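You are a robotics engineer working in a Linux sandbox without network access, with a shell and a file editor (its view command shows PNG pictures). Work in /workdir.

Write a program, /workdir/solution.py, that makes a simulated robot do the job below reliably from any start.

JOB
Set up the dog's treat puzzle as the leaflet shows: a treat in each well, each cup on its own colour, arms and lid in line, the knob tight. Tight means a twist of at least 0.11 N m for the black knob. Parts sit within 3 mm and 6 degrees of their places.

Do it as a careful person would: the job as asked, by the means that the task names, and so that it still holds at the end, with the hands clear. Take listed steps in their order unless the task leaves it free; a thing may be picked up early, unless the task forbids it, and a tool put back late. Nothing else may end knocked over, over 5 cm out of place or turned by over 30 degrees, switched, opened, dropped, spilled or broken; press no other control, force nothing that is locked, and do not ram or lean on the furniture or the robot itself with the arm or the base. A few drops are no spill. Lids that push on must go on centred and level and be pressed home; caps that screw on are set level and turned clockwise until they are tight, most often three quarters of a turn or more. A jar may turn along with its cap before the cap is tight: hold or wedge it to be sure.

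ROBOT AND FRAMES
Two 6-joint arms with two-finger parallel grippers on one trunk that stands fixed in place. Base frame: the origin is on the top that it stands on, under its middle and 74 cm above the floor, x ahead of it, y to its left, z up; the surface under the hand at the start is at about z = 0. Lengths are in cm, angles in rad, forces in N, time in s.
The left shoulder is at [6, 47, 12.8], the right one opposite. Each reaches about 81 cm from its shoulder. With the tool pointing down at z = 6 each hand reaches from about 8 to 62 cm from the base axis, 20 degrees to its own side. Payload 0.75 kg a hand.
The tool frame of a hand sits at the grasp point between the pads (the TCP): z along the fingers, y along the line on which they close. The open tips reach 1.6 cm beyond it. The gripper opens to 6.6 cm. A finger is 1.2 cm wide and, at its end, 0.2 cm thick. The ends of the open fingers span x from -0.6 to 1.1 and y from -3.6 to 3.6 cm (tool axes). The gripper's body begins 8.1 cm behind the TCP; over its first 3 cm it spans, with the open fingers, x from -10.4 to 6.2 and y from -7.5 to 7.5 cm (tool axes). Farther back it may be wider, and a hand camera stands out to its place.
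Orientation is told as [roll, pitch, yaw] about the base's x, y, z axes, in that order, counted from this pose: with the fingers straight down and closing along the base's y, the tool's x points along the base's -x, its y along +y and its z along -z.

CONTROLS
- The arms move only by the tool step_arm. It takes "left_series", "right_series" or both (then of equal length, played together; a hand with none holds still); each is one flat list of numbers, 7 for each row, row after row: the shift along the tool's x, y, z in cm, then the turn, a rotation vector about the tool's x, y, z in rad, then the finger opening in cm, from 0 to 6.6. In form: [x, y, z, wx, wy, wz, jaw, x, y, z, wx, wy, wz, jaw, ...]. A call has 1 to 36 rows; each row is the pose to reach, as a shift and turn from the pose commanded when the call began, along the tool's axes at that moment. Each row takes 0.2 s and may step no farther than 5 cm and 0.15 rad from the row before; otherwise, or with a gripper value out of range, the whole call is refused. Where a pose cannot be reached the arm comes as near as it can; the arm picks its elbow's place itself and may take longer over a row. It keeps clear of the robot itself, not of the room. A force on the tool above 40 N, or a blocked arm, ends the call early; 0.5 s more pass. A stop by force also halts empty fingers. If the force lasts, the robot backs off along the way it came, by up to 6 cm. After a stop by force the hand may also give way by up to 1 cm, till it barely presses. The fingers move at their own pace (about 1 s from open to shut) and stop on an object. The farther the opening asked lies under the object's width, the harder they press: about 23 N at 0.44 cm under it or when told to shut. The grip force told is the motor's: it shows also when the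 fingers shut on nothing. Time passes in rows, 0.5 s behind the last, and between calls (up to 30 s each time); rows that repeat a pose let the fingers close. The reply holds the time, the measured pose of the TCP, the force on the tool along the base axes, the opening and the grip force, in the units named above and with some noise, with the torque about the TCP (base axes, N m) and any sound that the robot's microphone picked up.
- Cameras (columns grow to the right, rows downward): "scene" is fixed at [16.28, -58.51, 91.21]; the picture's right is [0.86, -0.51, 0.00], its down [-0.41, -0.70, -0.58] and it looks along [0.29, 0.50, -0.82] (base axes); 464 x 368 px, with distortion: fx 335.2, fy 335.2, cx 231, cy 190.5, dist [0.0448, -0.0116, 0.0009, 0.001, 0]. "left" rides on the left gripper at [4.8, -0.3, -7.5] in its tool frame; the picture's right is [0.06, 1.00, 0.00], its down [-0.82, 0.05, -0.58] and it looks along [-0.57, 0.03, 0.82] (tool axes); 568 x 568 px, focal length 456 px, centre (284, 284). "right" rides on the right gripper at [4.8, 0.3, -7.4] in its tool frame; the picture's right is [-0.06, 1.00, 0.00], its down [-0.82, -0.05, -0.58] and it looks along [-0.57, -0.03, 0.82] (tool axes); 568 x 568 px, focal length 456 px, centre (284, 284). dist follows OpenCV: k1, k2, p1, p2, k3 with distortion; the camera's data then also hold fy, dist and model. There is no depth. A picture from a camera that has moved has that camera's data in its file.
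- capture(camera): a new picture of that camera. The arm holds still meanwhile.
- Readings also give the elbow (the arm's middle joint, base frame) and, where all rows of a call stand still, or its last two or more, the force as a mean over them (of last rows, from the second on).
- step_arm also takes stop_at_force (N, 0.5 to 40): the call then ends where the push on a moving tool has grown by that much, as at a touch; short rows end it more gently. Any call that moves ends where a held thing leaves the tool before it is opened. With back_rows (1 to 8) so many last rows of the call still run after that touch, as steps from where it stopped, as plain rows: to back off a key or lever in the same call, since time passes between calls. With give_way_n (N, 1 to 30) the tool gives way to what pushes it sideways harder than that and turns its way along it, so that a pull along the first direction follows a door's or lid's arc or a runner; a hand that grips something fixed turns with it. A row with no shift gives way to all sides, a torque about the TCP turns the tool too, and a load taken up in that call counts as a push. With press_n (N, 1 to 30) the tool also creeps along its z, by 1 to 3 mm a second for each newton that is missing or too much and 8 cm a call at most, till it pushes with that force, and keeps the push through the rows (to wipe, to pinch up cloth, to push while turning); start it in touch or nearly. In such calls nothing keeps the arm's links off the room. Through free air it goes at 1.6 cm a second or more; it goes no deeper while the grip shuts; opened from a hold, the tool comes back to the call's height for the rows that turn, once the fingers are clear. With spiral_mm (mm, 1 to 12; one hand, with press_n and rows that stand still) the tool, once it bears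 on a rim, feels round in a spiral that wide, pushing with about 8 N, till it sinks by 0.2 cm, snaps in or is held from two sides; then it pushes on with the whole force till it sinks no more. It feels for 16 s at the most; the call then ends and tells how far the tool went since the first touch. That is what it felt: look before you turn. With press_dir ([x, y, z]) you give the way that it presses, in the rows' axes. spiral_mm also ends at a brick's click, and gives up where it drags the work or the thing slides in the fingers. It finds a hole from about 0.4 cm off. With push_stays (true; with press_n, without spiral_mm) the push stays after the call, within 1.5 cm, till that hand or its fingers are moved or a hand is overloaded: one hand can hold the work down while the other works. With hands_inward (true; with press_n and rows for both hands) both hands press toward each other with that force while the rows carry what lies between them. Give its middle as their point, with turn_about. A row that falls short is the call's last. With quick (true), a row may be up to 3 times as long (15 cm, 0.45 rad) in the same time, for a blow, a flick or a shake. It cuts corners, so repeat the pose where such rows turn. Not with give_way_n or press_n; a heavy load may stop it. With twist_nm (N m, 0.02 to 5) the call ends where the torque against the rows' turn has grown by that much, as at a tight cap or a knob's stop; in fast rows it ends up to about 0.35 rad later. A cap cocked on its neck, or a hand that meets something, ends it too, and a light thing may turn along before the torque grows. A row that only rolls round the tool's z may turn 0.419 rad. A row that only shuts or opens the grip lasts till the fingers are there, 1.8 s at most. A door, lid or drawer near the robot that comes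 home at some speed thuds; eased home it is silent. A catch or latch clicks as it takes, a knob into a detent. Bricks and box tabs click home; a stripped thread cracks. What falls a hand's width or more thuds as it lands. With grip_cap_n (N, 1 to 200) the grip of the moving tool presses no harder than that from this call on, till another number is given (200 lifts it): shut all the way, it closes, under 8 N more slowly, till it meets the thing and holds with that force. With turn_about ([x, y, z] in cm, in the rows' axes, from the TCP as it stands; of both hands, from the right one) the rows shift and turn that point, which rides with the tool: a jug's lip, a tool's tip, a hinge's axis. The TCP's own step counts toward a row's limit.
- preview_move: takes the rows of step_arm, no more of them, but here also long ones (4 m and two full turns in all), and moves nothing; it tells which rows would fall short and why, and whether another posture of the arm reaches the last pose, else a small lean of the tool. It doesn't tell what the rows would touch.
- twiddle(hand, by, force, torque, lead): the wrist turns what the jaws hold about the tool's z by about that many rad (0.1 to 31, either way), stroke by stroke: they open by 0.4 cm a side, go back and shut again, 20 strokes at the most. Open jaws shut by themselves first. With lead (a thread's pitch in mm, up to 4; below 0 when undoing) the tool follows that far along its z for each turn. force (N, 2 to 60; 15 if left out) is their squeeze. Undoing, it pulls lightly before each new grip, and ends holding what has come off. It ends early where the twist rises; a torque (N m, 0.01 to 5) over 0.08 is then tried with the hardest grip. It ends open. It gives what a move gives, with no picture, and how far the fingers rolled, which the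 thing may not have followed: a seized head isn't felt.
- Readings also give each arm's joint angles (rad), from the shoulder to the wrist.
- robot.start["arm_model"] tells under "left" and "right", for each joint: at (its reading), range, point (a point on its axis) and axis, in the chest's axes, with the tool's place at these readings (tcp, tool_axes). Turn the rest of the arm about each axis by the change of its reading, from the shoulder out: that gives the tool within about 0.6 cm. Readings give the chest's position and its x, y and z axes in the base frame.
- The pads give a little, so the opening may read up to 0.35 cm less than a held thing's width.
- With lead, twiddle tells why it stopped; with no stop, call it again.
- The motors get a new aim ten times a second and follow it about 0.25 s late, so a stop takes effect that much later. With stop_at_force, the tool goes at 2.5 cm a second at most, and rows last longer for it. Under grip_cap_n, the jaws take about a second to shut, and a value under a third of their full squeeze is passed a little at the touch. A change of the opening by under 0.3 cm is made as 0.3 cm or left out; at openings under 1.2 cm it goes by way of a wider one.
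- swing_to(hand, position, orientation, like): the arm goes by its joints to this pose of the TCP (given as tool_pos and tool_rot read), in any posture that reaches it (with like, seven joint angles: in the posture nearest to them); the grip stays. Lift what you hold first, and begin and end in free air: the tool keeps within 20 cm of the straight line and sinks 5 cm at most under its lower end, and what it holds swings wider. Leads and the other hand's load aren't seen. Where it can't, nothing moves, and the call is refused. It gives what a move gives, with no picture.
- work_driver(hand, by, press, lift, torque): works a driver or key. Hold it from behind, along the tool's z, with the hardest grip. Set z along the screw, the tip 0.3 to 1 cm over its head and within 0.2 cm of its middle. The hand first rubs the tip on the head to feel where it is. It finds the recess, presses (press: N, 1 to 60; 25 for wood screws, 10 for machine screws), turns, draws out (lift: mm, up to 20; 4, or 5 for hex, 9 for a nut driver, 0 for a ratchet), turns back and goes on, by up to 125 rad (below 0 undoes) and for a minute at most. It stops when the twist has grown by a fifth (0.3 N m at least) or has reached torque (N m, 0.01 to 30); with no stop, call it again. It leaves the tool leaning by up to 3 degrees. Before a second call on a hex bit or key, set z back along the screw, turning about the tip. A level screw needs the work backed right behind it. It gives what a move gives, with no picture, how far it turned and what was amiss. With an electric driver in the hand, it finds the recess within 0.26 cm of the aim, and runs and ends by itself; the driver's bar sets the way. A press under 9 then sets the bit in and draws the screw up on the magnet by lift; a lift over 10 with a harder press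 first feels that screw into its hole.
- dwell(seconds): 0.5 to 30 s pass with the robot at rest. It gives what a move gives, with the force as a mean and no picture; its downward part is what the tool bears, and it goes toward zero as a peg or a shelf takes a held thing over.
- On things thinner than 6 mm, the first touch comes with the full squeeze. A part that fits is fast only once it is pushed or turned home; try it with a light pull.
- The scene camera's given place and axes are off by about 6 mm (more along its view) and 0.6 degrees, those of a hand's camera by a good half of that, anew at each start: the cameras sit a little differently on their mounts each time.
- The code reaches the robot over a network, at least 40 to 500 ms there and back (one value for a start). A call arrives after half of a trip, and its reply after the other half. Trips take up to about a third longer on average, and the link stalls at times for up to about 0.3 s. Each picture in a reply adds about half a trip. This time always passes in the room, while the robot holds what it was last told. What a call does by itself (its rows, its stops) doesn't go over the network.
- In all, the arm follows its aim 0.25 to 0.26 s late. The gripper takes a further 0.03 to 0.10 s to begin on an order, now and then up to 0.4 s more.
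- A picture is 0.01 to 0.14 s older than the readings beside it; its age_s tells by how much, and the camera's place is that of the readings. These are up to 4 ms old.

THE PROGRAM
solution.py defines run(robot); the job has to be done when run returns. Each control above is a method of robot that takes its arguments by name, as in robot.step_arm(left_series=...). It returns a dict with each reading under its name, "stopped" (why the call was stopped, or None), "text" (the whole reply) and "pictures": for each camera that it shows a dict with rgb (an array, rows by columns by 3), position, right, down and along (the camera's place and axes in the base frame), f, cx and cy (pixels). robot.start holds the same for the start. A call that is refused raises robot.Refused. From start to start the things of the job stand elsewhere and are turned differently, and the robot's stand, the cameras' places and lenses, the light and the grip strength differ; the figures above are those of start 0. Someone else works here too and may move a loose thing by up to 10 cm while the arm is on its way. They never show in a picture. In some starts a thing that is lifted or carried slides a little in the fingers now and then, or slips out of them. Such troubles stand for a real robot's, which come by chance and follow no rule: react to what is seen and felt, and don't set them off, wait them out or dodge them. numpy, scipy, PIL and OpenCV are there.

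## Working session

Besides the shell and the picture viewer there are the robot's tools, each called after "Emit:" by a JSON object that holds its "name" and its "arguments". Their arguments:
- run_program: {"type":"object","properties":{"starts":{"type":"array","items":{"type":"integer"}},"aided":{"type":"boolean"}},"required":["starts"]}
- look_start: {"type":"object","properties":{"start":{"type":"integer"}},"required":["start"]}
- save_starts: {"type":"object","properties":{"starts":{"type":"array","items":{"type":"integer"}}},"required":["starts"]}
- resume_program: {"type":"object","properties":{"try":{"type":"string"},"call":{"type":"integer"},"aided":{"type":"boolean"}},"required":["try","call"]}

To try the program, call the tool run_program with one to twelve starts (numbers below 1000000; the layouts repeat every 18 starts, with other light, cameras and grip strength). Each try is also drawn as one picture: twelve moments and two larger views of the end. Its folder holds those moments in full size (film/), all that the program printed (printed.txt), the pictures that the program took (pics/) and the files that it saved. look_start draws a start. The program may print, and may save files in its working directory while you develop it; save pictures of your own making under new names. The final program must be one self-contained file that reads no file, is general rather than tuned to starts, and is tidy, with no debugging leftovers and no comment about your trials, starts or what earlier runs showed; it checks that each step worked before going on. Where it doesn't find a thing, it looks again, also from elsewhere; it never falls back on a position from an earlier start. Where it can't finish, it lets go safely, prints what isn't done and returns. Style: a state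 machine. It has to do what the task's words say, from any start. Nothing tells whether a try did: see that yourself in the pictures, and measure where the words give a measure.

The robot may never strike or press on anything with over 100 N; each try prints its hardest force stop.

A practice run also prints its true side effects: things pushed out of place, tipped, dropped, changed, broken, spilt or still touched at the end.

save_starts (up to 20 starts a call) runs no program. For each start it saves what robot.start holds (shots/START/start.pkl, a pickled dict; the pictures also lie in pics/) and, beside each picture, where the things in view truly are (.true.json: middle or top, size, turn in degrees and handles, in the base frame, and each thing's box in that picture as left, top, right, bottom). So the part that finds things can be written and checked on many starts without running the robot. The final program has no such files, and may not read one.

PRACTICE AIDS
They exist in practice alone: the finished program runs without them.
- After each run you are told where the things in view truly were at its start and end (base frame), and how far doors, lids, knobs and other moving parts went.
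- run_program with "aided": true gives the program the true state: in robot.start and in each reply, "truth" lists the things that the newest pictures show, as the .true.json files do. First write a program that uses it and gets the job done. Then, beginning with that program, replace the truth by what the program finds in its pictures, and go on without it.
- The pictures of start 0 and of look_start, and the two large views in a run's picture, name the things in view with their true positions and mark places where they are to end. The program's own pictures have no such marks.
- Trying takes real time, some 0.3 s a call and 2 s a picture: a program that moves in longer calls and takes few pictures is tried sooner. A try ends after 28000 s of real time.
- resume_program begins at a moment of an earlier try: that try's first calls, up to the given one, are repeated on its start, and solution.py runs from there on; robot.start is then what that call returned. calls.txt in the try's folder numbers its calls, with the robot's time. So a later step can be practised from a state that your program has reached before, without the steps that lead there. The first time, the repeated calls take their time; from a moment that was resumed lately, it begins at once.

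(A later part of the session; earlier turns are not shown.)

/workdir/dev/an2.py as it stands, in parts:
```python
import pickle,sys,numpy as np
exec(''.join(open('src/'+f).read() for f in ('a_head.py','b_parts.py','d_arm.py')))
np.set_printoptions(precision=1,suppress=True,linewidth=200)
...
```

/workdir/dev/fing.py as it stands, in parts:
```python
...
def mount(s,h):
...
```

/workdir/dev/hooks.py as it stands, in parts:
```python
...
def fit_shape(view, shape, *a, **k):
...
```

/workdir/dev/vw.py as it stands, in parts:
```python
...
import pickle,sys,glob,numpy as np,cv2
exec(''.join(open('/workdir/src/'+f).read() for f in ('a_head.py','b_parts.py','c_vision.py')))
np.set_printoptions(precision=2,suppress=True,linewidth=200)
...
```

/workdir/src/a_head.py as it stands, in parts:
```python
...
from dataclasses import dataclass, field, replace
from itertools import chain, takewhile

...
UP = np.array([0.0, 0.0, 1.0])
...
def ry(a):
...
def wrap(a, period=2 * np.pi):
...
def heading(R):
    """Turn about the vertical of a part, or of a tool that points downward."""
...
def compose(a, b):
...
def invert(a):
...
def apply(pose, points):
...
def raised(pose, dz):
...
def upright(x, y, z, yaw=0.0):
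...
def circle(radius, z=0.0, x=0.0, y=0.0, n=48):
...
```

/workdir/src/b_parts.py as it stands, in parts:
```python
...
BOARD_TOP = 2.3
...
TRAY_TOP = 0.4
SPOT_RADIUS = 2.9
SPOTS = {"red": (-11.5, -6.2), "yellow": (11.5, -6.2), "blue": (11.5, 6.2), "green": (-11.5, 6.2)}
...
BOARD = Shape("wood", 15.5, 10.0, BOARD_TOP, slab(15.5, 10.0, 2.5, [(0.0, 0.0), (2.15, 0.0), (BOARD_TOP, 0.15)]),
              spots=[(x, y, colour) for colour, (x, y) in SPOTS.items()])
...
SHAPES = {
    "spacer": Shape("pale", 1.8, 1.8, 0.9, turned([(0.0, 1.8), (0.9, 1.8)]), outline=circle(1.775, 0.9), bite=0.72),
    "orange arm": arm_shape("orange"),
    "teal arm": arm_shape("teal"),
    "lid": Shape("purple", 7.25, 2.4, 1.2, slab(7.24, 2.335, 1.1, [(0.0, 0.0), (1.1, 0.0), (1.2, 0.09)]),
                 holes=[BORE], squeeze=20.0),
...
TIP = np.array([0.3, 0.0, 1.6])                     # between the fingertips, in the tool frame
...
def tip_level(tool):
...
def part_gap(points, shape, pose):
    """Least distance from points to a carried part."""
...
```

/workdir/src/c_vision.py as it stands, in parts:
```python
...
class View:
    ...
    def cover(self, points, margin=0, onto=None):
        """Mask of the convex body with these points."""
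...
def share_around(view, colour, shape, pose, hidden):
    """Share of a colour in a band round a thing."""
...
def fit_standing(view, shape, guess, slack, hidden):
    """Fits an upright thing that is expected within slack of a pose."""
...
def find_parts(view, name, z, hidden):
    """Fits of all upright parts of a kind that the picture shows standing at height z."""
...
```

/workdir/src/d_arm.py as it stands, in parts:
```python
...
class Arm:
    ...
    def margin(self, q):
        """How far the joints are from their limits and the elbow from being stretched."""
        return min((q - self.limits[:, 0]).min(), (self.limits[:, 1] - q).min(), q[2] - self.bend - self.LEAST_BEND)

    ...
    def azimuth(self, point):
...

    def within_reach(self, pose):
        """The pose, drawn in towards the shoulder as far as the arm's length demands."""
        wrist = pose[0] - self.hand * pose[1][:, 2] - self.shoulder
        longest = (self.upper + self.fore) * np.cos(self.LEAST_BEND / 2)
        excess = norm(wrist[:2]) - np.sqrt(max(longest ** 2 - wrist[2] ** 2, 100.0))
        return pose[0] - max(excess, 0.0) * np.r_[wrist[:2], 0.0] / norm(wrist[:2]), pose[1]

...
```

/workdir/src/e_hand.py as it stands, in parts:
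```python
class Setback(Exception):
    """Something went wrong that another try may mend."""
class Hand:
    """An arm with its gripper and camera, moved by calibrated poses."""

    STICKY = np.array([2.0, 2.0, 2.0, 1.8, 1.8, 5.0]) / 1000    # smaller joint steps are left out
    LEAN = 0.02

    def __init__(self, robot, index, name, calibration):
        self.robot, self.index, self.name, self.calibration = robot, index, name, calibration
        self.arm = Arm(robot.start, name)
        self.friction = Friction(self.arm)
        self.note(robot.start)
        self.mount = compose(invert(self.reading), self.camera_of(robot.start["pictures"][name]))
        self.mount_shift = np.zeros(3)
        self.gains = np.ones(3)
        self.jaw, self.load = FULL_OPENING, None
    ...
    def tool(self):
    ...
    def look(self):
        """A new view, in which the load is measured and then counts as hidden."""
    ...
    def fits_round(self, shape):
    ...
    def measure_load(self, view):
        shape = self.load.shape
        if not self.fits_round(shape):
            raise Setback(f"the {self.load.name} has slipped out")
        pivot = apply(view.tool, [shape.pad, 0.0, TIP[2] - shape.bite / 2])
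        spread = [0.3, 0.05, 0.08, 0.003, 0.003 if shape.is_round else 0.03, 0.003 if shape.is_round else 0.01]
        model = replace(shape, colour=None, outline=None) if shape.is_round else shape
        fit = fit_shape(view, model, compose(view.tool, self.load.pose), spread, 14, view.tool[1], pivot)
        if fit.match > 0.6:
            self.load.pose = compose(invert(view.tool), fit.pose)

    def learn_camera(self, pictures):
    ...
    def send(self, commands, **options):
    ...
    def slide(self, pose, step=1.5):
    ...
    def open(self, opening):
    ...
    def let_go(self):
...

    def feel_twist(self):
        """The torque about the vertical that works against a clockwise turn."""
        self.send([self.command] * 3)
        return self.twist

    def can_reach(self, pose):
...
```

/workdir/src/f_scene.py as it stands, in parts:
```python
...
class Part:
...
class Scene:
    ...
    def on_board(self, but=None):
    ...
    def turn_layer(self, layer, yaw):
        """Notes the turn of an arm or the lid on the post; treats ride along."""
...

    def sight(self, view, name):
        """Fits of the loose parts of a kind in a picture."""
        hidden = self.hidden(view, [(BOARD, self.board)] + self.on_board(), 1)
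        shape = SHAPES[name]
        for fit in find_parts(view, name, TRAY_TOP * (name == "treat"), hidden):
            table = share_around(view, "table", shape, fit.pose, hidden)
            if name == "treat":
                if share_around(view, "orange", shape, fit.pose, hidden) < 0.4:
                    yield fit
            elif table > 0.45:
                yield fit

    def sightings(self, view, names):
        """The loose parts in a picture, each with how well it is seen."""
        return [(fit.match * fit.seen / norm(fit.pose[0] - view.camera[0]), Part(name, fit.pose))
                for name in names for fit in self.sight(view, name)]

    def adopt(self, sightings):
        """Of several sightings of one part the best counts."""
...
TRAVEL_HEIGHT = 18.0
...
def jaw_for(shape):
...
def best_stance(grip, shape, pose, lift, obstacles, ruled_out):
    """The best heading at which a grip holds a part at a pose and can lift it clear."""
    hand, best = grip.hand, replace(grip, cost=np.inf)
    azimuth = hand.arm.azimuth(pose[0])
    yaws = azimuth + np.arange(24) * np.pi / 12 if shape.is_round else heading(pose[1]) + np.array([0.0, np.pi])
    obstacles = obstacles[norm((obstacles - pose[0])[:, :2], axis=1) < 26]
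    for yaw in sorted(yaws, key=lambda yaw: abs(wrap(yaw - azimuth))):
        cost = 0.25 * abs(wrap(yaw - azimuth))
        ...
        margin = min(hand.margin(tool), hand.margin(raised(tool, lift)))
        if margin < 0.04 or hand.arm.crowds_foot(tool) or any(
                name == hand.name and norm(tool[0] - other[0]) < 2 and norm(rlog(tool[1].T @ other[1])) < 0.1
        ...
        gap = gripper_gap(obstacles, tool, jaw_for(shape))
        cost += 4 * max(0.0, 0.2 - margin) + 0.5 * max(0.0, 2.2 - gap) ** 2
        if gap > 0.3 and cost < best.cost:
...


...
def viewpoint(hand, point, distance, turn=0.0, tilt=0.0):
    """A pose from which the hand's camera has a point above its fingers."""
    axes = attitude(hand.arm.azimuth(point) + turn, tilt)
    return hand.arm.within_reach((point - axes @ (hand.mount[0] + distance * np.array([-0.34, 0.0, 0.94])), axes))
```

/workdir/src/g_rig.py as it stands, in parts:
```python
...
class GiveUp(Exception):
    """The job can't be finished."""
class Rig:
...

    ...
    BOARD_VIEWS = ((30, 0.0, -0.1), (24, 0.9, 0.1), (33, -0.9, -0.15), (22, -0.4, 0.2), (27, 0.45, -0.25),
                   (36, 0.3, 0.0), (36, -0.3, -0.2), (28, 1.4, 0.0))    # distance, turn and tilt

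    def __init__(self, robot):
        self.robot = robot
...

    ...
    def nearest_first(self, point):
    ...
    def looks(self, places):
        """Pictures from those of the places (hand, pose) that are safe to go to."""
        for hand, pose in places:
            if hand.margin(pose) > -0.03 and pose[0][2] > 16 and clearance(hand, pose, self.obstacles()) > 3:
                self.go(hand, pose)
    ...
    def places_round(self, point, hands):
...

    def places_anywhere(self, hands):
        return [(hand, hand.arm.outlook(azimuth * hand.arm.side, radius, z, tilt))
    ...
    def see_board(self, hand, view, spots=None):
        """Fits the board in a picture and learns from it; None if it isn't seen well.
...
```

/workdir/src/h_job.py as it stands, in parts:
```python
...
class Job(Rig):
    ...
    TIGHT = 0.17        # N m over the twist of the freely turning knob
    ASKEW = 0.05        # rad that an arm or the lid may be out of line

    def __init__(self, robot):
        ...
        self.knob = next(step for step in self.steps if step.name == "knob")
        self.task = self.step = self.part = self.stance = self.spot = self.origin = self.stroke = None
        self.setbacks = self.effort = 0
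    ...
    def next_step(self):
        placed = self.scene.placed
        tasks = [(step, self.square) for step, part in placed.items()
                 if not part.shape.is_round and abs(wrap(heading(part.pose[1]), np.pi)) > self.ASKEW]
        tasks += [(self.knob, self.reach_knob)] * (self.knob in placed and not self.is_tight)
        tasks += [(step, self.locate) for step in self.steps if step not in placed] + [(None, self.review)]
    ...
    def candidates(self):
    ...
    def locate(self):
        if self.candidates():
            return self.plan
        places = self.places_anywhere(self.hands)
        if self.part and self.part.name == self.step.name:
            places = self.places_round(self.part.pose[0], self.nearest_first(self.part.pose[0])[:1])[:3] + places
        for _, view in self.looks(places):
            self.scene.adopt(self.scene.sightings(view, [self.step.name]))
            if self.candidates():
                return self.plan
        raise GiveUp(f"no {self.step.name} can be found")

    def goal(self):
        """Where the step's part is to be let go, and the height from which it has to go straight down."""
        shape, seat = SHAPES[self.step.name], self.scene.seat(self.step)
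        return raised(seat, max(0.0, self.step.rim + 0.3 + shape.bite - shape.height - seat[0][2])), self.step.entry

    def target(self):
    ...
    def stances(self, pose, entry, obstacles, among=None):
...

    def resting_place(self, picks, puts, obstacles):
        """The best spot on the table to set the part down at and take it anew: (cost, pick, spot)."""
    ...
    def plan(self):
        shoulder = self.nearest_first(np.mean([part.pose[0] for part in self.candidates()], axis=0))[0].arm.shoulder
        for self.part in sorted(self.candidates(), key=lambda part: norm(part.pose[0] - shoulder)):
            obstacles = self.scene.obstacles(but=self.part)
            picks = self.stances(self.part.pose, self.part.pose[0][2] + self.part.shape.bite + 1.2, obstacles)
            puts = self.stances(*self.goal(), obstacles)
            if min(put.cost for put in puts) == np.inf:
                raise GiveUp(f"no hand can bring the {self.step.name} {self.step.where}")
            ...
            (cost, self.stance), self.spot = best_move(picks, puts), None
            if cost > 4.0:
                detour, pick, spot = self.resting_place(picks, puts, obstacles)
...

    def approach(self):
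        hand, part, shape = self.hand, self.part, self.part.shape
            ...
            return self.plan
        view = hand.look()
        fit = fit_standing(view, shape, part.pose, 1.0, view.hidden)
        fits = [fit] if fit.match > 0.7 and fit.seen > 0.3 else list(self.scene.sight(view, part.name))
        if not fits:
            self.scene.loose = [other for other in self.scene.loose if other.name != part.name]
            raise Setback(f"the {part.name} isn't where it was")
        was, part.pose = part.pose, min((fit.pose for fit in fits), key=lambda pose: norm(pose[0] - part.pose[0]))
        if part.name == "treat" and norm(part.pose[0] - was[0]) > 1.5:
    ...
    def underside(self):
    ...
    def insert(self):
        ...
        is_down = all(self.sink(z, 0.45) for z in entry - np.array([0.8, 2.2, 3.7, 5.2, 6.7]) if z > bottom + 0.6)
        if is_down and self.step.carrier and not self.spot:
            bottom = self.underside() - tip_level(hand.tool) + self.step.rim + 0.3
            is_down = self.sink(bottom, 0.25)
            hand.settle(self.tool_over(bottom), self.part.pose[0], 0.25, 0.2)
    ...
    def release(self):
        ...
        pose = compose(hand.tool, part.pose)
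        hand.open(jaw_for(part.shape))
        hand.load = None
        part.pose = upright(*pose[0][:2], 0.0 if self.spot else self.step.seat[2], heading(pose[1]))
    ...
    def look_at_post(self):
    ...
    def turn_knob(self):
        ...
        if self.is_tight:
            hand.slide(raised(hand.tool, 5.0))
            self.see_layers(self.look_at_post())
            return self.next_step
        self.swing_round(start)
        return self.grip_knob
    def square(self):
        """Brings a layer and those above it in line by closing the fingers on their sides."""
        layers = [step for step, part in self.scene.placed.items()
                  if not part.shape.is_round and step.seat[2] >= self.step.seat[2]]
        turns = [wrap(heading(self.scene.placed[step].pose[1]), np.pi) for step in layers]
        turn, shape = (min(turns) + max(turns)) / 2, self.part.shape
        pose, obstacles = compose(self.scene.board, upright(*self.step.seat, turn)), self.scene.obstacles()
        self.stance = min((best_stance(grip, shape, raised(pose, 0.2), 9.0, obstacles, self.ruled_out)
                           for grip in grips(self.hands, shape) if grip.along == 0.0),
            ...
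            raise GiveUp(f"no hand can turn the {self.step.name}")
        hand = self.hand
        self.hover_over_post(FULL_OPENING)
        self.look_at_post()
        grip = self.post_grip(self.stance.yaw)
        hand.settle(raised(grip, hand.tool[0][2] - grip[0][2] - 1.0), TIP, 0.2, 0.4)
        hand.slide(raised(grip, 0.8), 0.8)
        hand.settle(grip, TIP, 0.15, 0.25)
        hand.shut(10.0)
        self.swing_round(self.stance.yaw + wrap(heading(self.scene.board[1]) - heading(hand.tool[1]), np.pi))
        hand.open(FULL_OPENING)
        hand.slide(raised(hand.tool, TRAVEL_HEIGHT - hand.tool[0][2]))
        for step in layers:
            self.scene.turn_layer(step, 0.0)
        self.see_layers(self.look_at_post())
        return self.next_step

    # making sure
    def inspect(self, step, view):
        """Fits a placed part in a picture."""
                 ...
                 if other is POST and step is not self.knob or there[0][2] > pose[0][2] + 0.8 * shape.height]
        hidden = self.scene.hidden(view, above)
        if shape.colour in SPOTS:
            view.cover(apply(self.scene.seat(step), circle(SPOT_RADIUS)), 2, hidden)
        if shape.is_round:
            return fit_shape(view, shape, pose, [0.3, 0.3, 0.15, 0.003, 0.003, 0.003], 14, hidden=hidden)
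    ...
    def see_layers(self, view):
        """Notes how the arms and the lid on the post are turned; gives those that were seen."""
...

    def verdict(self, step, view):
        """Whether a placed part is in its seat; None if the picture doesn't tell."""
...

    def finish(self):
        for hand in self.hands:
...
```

View /workdir/dev/v.png

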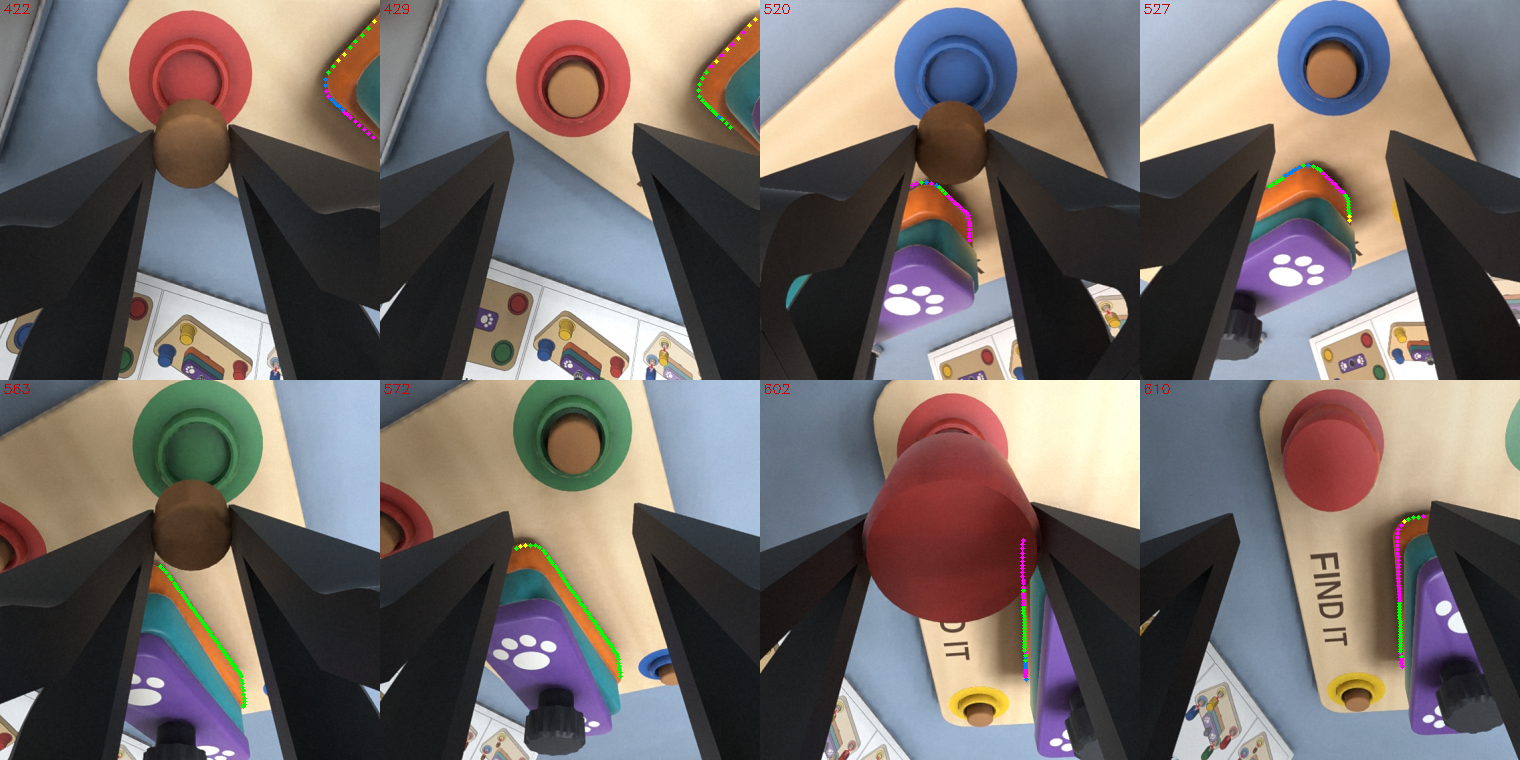

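```bash
cd /workdir && cp -r src old/src_v3 && python3 - <<'E'
def sub(f,a,b,n=1):
    s=open('src/'+f).read(); assert s.count(a)>=1,(f,a); assert n!=1 or s.count(a)==1,(f,a,s.count(a)); open('src/'+f,'w').write(s.replace(a,b))
# --- arm
sub('d_arm.py',"""        return min((q - self.limits[:, 0]).min(), (self.limits[:, 1] - q).min(), q[2] - self.bend - self.LEAST_BEND)""",
"""        elbow = 0.4 * (q[2] - self.bend - self.LEAST_BEND)
        return min((q - self.limits[:, 0]).min(), (self.limits[:, 1] - q).min(), elbow)""")
sub('d_arm.py',"""    def within_reach(self, pose):""","""    def within_reach(self, pose, spare=0.0):""")
sub('d_arm.py',"""np.cos(self.LEAST_BEND / 2)
""","""np.cos(self.LEAST_BEND / 2) - spare
""")
sub('f_scene.py',"""    return hand.arm.within_reach((point - axes @ (hand.mount[0] + distance * np.array([-0.34, 0.0, 0.94])), axes))""",
"""    position = point - axes @ (hand.mount[0] + distance * np.array([-0.34, 0.0, 0.94]))
    return hand.arm.within_reach((position, axes), 1.5)""")
sub('f_scene.py',"cost += 4 * max(0.0, 0.2 - margin)","cost += 6 * max(0.0, 0.2 - margin)")
sub('f_scene.py',"if margin < 0.04 or hand.arm","if margin < 0.025 or hand.arm")
# --- load
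sub('e_hand.py',"""        shape = self.load.shape
        if not self.fits_round(shape):
            raise Setback(f"the {self.load.name} has slipped out")
        pivot = apply(view.tool, [shape.pad, 0.0, TIP[2] - shape.bite / 2])
        spread = [0.3, 0.05, 0.08, 0.003, 0.003 if shape.is_round else 0.03, 0.003 if shape.is_round else 0.01]
        model = replace(shape, colour=None, outline=None) if shape.is_round else shape
        fit = fit_shape(view, model, compose(view.tool, self.load.pose), spread, 14, view.tool[1], pivot)
        if fit.match > 0.6:
            self.load.pose = compose(invert(view.tool), fit.pose)
""","""        \"\"\"Finds how the load sits, also if it has slid or swung in the fingers.\"\"\"
        shape, best = self.load.shape, None
        if not self.fits_round(shape):
            raise Setback(f"the {self.load.name} has slipped out")
        pads = np.array([shape.pad, 0.0, TIP[2] - shape.bite / 2])
        spread = [0.3, 0.05, 0.08, 0.003, 0.003, 0.003] if shape.is_round else [0.3, 0.1, 0.15, 0.01, 0.05, 0.02]
        model = replace(shape, colour=None, outline=None) if shape.is_round else shape
        for x, z, pitch in self.SLIPS:
            slip = pads - ry(pitch) @ pads + [x, 0.0, z], ry(pitch)
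            guess = compose(view.tool, compose(slip, self.load.pose))
            fit = fit_shape(view, model, guess, spread, 14, view.tool[1], apply(view.tool, pads))
            best = fit if best is None or fit.match > best.match + 0.12 else best
            if best.match > 0.8:
                break
        if best.match > 0.55:
            self.load.pose = compose(invert(view.tool), best.pose)
""")
sub('e_hand.py',"""    LEAN = 0.02
""","""    LEAN = 0.02
    SLIPS = sorted(product((0.0, 0.6, -0.6), (0.0, 0.35), (0.0, 0.15, -0.15, 0.35, -0.35)), key=norm)    # x, z, pitch
""")
sub('a_head.py',"from itertools import chain, takewhile","from itertools import chain, product, takewhile")
# --- scene
sub('f_scene.py',"""    def sight(self, view, name):
        \"\"\"Fits of the loose parts of a kind in a picture.\"\"\"
        hidden = self.hidden(view, [(BOARD, self.board)] + self.on_board(), 1)
        shape = SHAPES[name]
        for fit in find_parts(view, name, TRAY_TOP * (name == "treat"), hidden):
            table = share_around(view, "table", shape, fit.pose, hidden)
            if name == "treat":
                if share_around(view, "orange", shape, fit.pose, hidden) < 0.4:
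                    yield fit
            elif table > 0.45:
                yield fit

    def sightings(self, view, names):
        \"\"\"The loose parts in a picture, each with how well it is seen.\"\"\"
        return [(fit.match * fit.seen / norm(fit.pose[0] - view.camera[0]), Part(name, fit.pose))
                for name in names for fit in self.sight(view, name)]
""","""    def clutter(self, view, shape, z, but=None):
        \"\"\"Mask of what may hide a part that stands at a height, or be taken for it.\"\"\"
        things = [(other, pose) for other, pose in self.on_board(but) if pose[0][2] + other.height > z + 0.5]
        mask = self.hidden(view, things, 2)
        if shape.colour in SPOTS:
            view.cover(apply(self.board, circle(SPOT_RADIUS, BOARD_TOP, *SPOTS[shape.colour])), 2, mask)
        return mask

    def sight(self, view, name):
        \"\"\"Fits of the loose parts of a kind that a picture shows on the table or in the tray.\"\"\"
        hidden = self.hidden(view, [(BOARD, self.board)] + self.on_board(), 1)
        shape = SHAPES[name]
        for fit in find_parts(view, name, TRAY_TOP * (name == "treat"), hidden):
            table = share_around(view, "table", shape, fit.pose, hidden)
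            if name == "treat":
                if share_around(view, "orange", shape, fit.pose, hidden) < 0.4:
                    yield fit
            elif table > 0.45:
                yield fit

    def sight_strays(self, view, name):
        \"\"\"Fits of the parts of a kind that have fallen onto the board or the topmost layer.\"\"\"
        layers = [(shape, pose) for shape, pose in self.on_board() if not shape.is_round]
        for support, pose in [(BOARD, self.board)] + layers[-1:]:
            z = pose[0][2] + support.height
            for fit in find_parts(view, name, z, self.clutter(view, SHAPES[name], z)):
                is_known = any(norm(there[0] - fit.pose[0]) < 2.2 for _, there in self.on_board())
                if part_gap(fit.pose[0][None], support, pose) < 0.0 and fit.match > 0.75 and not is_known:
                    yield fit

    def sightings(self, view, names, strays=False):
        \"\"\"The loose parts in a picture, each with how well it is seen.\"\"\"
        return [(fit.match * fit.seen / norm(fit.pose[0] - view.camera[0]), Part(name, fit.pose)) for name in names
                for fit in chain(self.sight(view, name), self.sight_strays(view, name) if strays else ())]
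""")
J='h_job.py'
sub(J,"""    ASKEW = 0.05        # rad that an arm or the lid may be out of line
""","""    ASKEW = 0.07        # rad by which board, arms and lid may differ
    RIM_GAP = 0.4       # the fingertips stay this far over a well
""")
sub(J,"self.spot = self.origin = self.stroke = None","self.spot = self.origin = self.stroke = self.lost_at = None")
sub(J,"""        tasks = [(step, self.square) for step, part in placed.items()
                 if not part.shape.is_round and abs(wrap(heading(part.pose[1]), np.pi)) > self.ASKEW]
""","""        turns = {step: wrap(heading(part.pose[1]), np.pi) for step, part in placed.items() if not part.shape.is_round}
        is_askew = np.ptp([0.0, *turns.values()]) > self.ASKEW
        tasks = [(step, self.square) for step, turn in turns.items() if is_askew and abs(turn) > self.ASKEW / 2]
""")
sub(J,"""        if self.candidates():
            return self.plan
        places = self.places_anywhere(self.hands)
        if self.part and self.part.name == self.step.name:
            places = self.places_round(self.part.pose[0], self.nearest_first(self.part.pose[0])[:1])[:3] + places
        for _, view in self.looks(places):
            self.scene.adopt(self.scene.sightings(view, [self.step.name]))
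            if self.candidates():
                return self.plan
        raise GiveUp(f"no {self.step.name} can be found")
""","""        \"\"\"Looks for the step's part, first where it was last known to be.\"\"\"
        lost_at, self.lost_at = self.lost_at, None
        near = [] if lost_at is None else self.places_round(lost_at, self.nearest_first(lost_at)[:1])[:5]
        board = self.places_round(self.scene.board[0], self.nearest_first(self.scene.board[0])[:1])
        for places in (near, self.places_anywhere(self.hands) + board):
            if self.candidates() and places is not near:
                break
            for hand, view in self.looks(places):
                self.see_board(hand, view, [])
                sightings = self.scene.sightings(view, [self.step.name], strays=True)
                if sightings:
                    self.scene.adopt(sightings)
                    break
        if not self.candidates():
            raise GiveUp(f"no {self.step.name} can be found")
        return self.plan
""")
sub(J,"""        return raised(seat, max(0.0, self.step.rim + 0.3 + shape.bite - shape.height - seat[0][2])), self.step.entry
""","""        lowest = self.step.rim + self.RIM_GAP + shape.bite - shape.height
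        return raised(seat, max(0.0, lowest - seat[0][2])), self.step.entry
""")
sub(J,"""    def resting_place(self""","""    def seatings(self, obstacles):
        \"\"\"The stances at the goal; a part goes onto the post only if it is held by its middle.\"\"\"
        return [replace(put, cost=np.inf) if put.along else put for put in self.stances(*self.goal(), obstacles)]

    def resting_place(self""")
sub(J,"""        for self.part in sorted(self.candidates(), key=lambda part: norm(part.pose[0] - shoulder)):""",
"""        for self.part in sorted(self.candidates(), key=lambda part: (part is not self.part, norm(part.pose[0] - shoulder))):""")
sub(J,"""            puts = self.stances(*self.goal(), obstacles)
            if min(put.cost for put in puts) == np.inf:""","""            puts = self.seatings(obstacles)
            if min(put.cost for put in puts) == np.inf:""")
sub(J,"""            if cost > 4.0:""","""            if cost > 3.0:""")
sub(J,"""            puts = self.stances(*self.goal(), obstacles)
            if min(put.cost for put in puts) < np.inf:""","""            puts = self.seatings(obstacles)
            if min(put.cost for put in puts) < np.inf:""")
sub(J,"""        fit = fit_standing(view, shape, part.pose, 1.0, view.hidden)
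        fits = [fit] if fit.match > 0.7 and fit.seen > 0.3 else list(self.scene.sight(view, part.name))
        if not fits:
            self.scene.loose = [other for other in self.scene.loose if other.name != part.name]
            raise Setback(f"the {part.name} isn't where it was")
""","""        fit = self.refit(view, 1.0)
        fits = [fit] if fit.match > 0.7 and fit.seen > 0.25 else list(self.scene.sight(view, part.name))
        if not fits:
            self.scene.loose, self.lost_at = [other for other in self.scene.loose if other.name != part.name], part.pose[0]
            raise Setback(f"the {part.name} isn't where it was")
""")
sub(J,"""    def approach(self):""","""    def refit(self, view, slack):
        shape, pose = self.part.shape, self.part.pose
        hidden = self.scene.clutter(view, shape, pose[0][2] + 0.8 * shape.height)
        return fit_standing(view, shape, pose, slack, hidden)

    def approach(self):""")
sub(J,"""        view = hand.look()
        fit = fit_standing(view, shape, part.pose, 0.4, view.hidden)
""","""        fit = self.refit(hand.look(), 0.4)
""")
sub(J,"""        if is_down and self.step.carrier and not self.spot:
            bottom = self.underside() - tip_level(hand.tool) + self.step.rim + 0.3
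""","""        if is_down and self.step.rim and not self.spot:
            bottom = max(self.step.seat[2], self.underside() - tip_level(hand.tool) + self.step.rim + self.RIM_GAP)
""")
sub(J,"""        hand.open(jaw_for(part.shape))
        hand.load = None""","""        hand.open(jaw_for(part.shape) - 0.6 * (self.step.rim > 0))
        hand.load = None""")
sub(J,"""        \"\"\"Brings a layer and those above it in line by closing the fingers on their sides.\"\"\"
        layers = [step for step, part in self.scene.placed.items()
                  if not part.shape.is_round and step.seat[2] >= self.step.seat[2]]
        turns = [wrap(heading(self.scene.placed[step].pose[1]), np.pi) for step in layers]
        turn, shape = (min(turns) + max(turns)) / 2, self.part.shape
        pose, obstacles = compose(self.scene.board, upright(*self.step.seat, turn)), self.scene.obstacles()
""","""        \"\"\"Takes an arm or the lid by its sides and turns it in line.\"\"\"
        shape, pose, obstacles = self.part.shape, compose(self.scene.board, self.part.pose), self.scene.obstacles()
""")
sub(J,"""        for step in layers:
            self.scene.turn_layer(step, 0.0)
        self.see_layers(self.look_at_post())
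        return self.next_step
""","""        self.scene.turn_layer(self.step, 0.0)
        return self.see_stack
""")
sub(J,"""            hand.slide(raised(hand.tool, 5.0))
            self.see_layers(self.look_at_post())
            return self.next_step
""","""            hand.slide(raised(hand.tool, 5.0))
            return self.see_stack
""")
sub(J,"""        hidden = self.scene.hidden(view, above)
        if shape.colour in SPOTS:
            view.cover(apply(self.scene.seat(step), circle(SPOT_RADIUS)), 2, hidden)
""","""        hidden = self.scene.clutter(view, shape, 0.0, part) if shape.colour in SPOTS else self.scene.hidden(view, above)
""")
s=open('src/'+J).read()
a=s.index("    def verdict(self"); b=s.index("    def finish(self)")
s=s[:a]+'''    def see_stack(self):
        """Looks at the layers from the side until the turn of each is known."""
        unseen = {step for step, part in self.scene.placed.items() if not part.shape.is_round}
        for hand, view in self.looks(self.places_beside_stack(self.hand)):
            if self.see_board(hand, view, []):
                unseen -= self.see_layers(view)
            if not unseen:
                break
        return self.next_step

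    def confirm(self, step, views):
        """Makes sure that a placed part is in its seat; if not, it counts as loose or lost."""
        part = self.scene.placed[step]
        for hand, view in views:
            if not self.see_board(hand, view, []):
                continue
            self.see_layers(view)
            fit, seat = self.inspect(step, view), self.scene.seat(step)
            if fit.seen > 0.15 and fit.match > 0.6:
                off = fit.pose[0] - seat[0]
                if part.shape.is_round:
                    part.pose = upright(*apply(invert(self.scene.board), fit.pose[0])[:2], step.seat[2])
                if norm(off[:2]) < (0.45 if part.name == "treat" else 0.23) and off[2] < 0.35:
                    return
                part.pose = compose(self.scene.board, part.pose)
                self.scene.loose.append(part)
                break
        else:
            self.lost_at = self.scene.seat(step)[0]
        self.part = self.scene.placed.pop(step)
        raise Setback(f"the {step.name} doesn't sit {step.where}")

    def check(self):
        places = self.places_close_to(self.scene.seat(self.step)[0], [self.hand])
        self.confirm(self.step, chain([(self.hand, self.hand.look())], self.looks(places)))
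        return self.next_step

    def review(self):
        """A last look at the cups and the layers."""
        for step in self.steps:
            if "cup" in step.name:
                seat = self.scene.seat(step)[0]
                self.confirm(step, self.looks(self.places_close_to(seat, self.nearest_first(seat))))
        self.see_stack()
        return self.finish if self.next_step() == self.review else self.next_step

'''+s[b:]
s=s.replace('''        hand = self.hand
        if hand.load and hand.fits_round(hand.load.shape):
            return self.carry
        if hand.load:
            self.part.pose = upright(*hand.tool[0][:2], 0.0)
        hand.let_go()
        hand.slide(raised(hand.tool, max(0.0, TRAVEL_HEIGHT - hand.tool[0][2])))
        return self.next_step
''','''        hand = self.hand
        hand.pause()
        load, below = hand.load, hand.tool[0] * [1.0, 1.0, 0.0]
        if load and hand.fits_round(load.shape):
            return self.carry
        hand.let_go()
        hand.slide(raised(hand.tool, max(0.0, TRAVEL_HEIGHT - hand.tool[0][2])))
        if load and norm((self.scene.seat(self.step)[0] - below)[:2]) < 2.0:
            load.pose, self.scene.placed[self.step] = upright(*self.step.seat), load
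            return self.check
        if load:
            self.lost_at = below
        return self.next_step
''')
open('src/'+J,'w').write(s)
sub('e_hand.py','''    def feel_twist(self):
        """The torque about the vertical that works against a clockwise turn."""
        self.send([self.command] * 3)
        return self.twist
''','''    def pause(self):
        self.send([self.command] * 3)

    def feel_twist(self):
        """The torque about the vertical that works against a clockwise turn."""
        self.pause()
        return self.twist
''')
sub('g_rig.py','''    def places_anywhere(self''','''    def places_close_to(self, point, hands):
        return [(hand, viewpoint(hand, point + 3.0 * UP, *view)) for hand in hands for view in self.CLOSE_VIEWS]

    def places_beside_stack(self, first):
        """Poses from which a camera looks across the layers at their long sides."""
        middle, places = self.scene.board[0] + 5.0 * UP, []
        for hand in sorted(self.hands, key=lambda hand: hand is not first):
            turn = wrap(heading(self.scene.board[1]) + np.pi / 2 - hand.arm.azimuth(middle), np.pi)
            for distance, more, tilt in ((23, 0.0, 0.15), (24, -0.6 * np.sign(turn), 0.2), (27, 0.3 * np.sign(turn), 0.1)):
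                places.append((hand, viewpoint(hand, middle, distance, turn + more, tilt)))
        return places

    def places_anywhere(self''')
sub('g_rig.py','''    # distance, turn and tilt
''','''    # distance, turn and tilt
    CLOSE_VIEWS = ((20, 0.0, -0.1), (20, 0.8, 0.0), (20, -0.8, 0.0), (26, 0.0, -0.3))
''')
sub('g_rig.py',"pose[0][2] > 16 and","pose[0][2] > 14.5 and")
E
python3 dev/build.py && python3 dev/plan.py
```

```text
1952 lines
0 l0.36 l0.48 r0.12 r l0.48 r0.24 r l0.48 ? r0.36 r0.12 r r>(18,-1)l l0.24 r0.6 r r>(18,-1)l0.12 2.6s
1 l0.24 l0.24 r r l0.24 r r l0.24 ? r r0.12 r r0.12 r r0.24 r r 0.9s
2 l0.12 l0.12 r0.12 r l0.12 r0.24 r l-0.3@+4>(20,25)l0.12 ? r0.48 r0.12 r r>(18,-1)l ? r0.12 r r>(18,-1)l 3.5s
3 l0.48 l>(20,7)r r r r0.6@-4>(36,-27)r r r l>(16,9)r0.12 ? r0.12 r r0.12 r r0.12 r r0.24 r 4.0s
4 l0.24 l0.36 r r l0.36 r r0.12 l0.24 ? r0.12 r r0.12>(16,9)l0.12 r r0.12 r0.12 r0.24>(18,11)l0.24 r 3.8s
5 ? l r0.24 r0.6 l r0.24 r0.48 l ? r0.12 r0.6 r>(16,-5)l r0.24 r0.12 r0.6 r>(16,-3)l r0.24 5.1s
6 l l r r0.48 l r0.12 r0.48 ? ? r r>(18,1)l r0.6 r0.12 r l0.6 r-0.15>(18,1)l0.12 r0.12 2.0s
7 l0.12 l r0.12 r l r0.24 r l0.24 ? r>(16,-7)l r r r0.24 r>(16,-9)l0.12 r r0.12 r0.36 3.2s
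8 l l r0.36 r0.48 l-0.3 r0.36 r0.36 l0.12 ? r0.12 r0.12 r>(18,-5)l r0.6 r0.12 r0.24 r>(18,-5)l0.12 l0.6 3.5s
9 l0.48 l>(16,17)r0.48 r r r0.48 r r l>(16,9)r0.12 ? r r r r r0.12 r r0.12 r0.48 3.0s
10 l l r0.12 r0.48 l r0.24 r0.36 l0.48 ? r r0.24 r>(16,-7)l r0.36 r0.12 r0.24 r>(16,-9)l0.12 r0.24 3.5s
11 l0.12 l r0.12 r0.48 l r0.12 r0.48 l ? r r>(16,3)l r>(16,3)l0.12 r r0.12 r>(16,5)l r>(16,5)l0.12 r0.12 4.6s
12 l l r0.6 r0.12 l r0.36 r0.12 l0.24 ? r>(16,-7)l r0.12 r r0.48 r>(16,-7)l r0.48 r r0.48 3.4s
13 l0.12 l0.24 r r0.36 l0.24 r r0.36 l0.12 ? r r>(18,1)l r0.6 r0.12 r r>(18,1)l r>(20,-19)l0.6 r0.12 3.8s
14 l l r0.48 r0.36 l r0.36 r0.36 l ? r>(20,-7)l r0.6 r r0.12 r>(16,-3)l l0.6 r0.12 r0.12 3.3s
15 ? l0.24 r r l0.24 r r l0.24 l0.24 r r r r ? r0.12 r r 0.7s
16 l l r0.12 r l r0.24 r l ? r0.48 r0.12 r r>(16,-17)l0.48 r0.6 r0.24 r r0.12>(44,-3)l0.36 4.3s
17 l l r r l r r l ? r r0.12 r0.12 r0.12 r0.12 r0.12 r0.24 r0.12 0.8s
```

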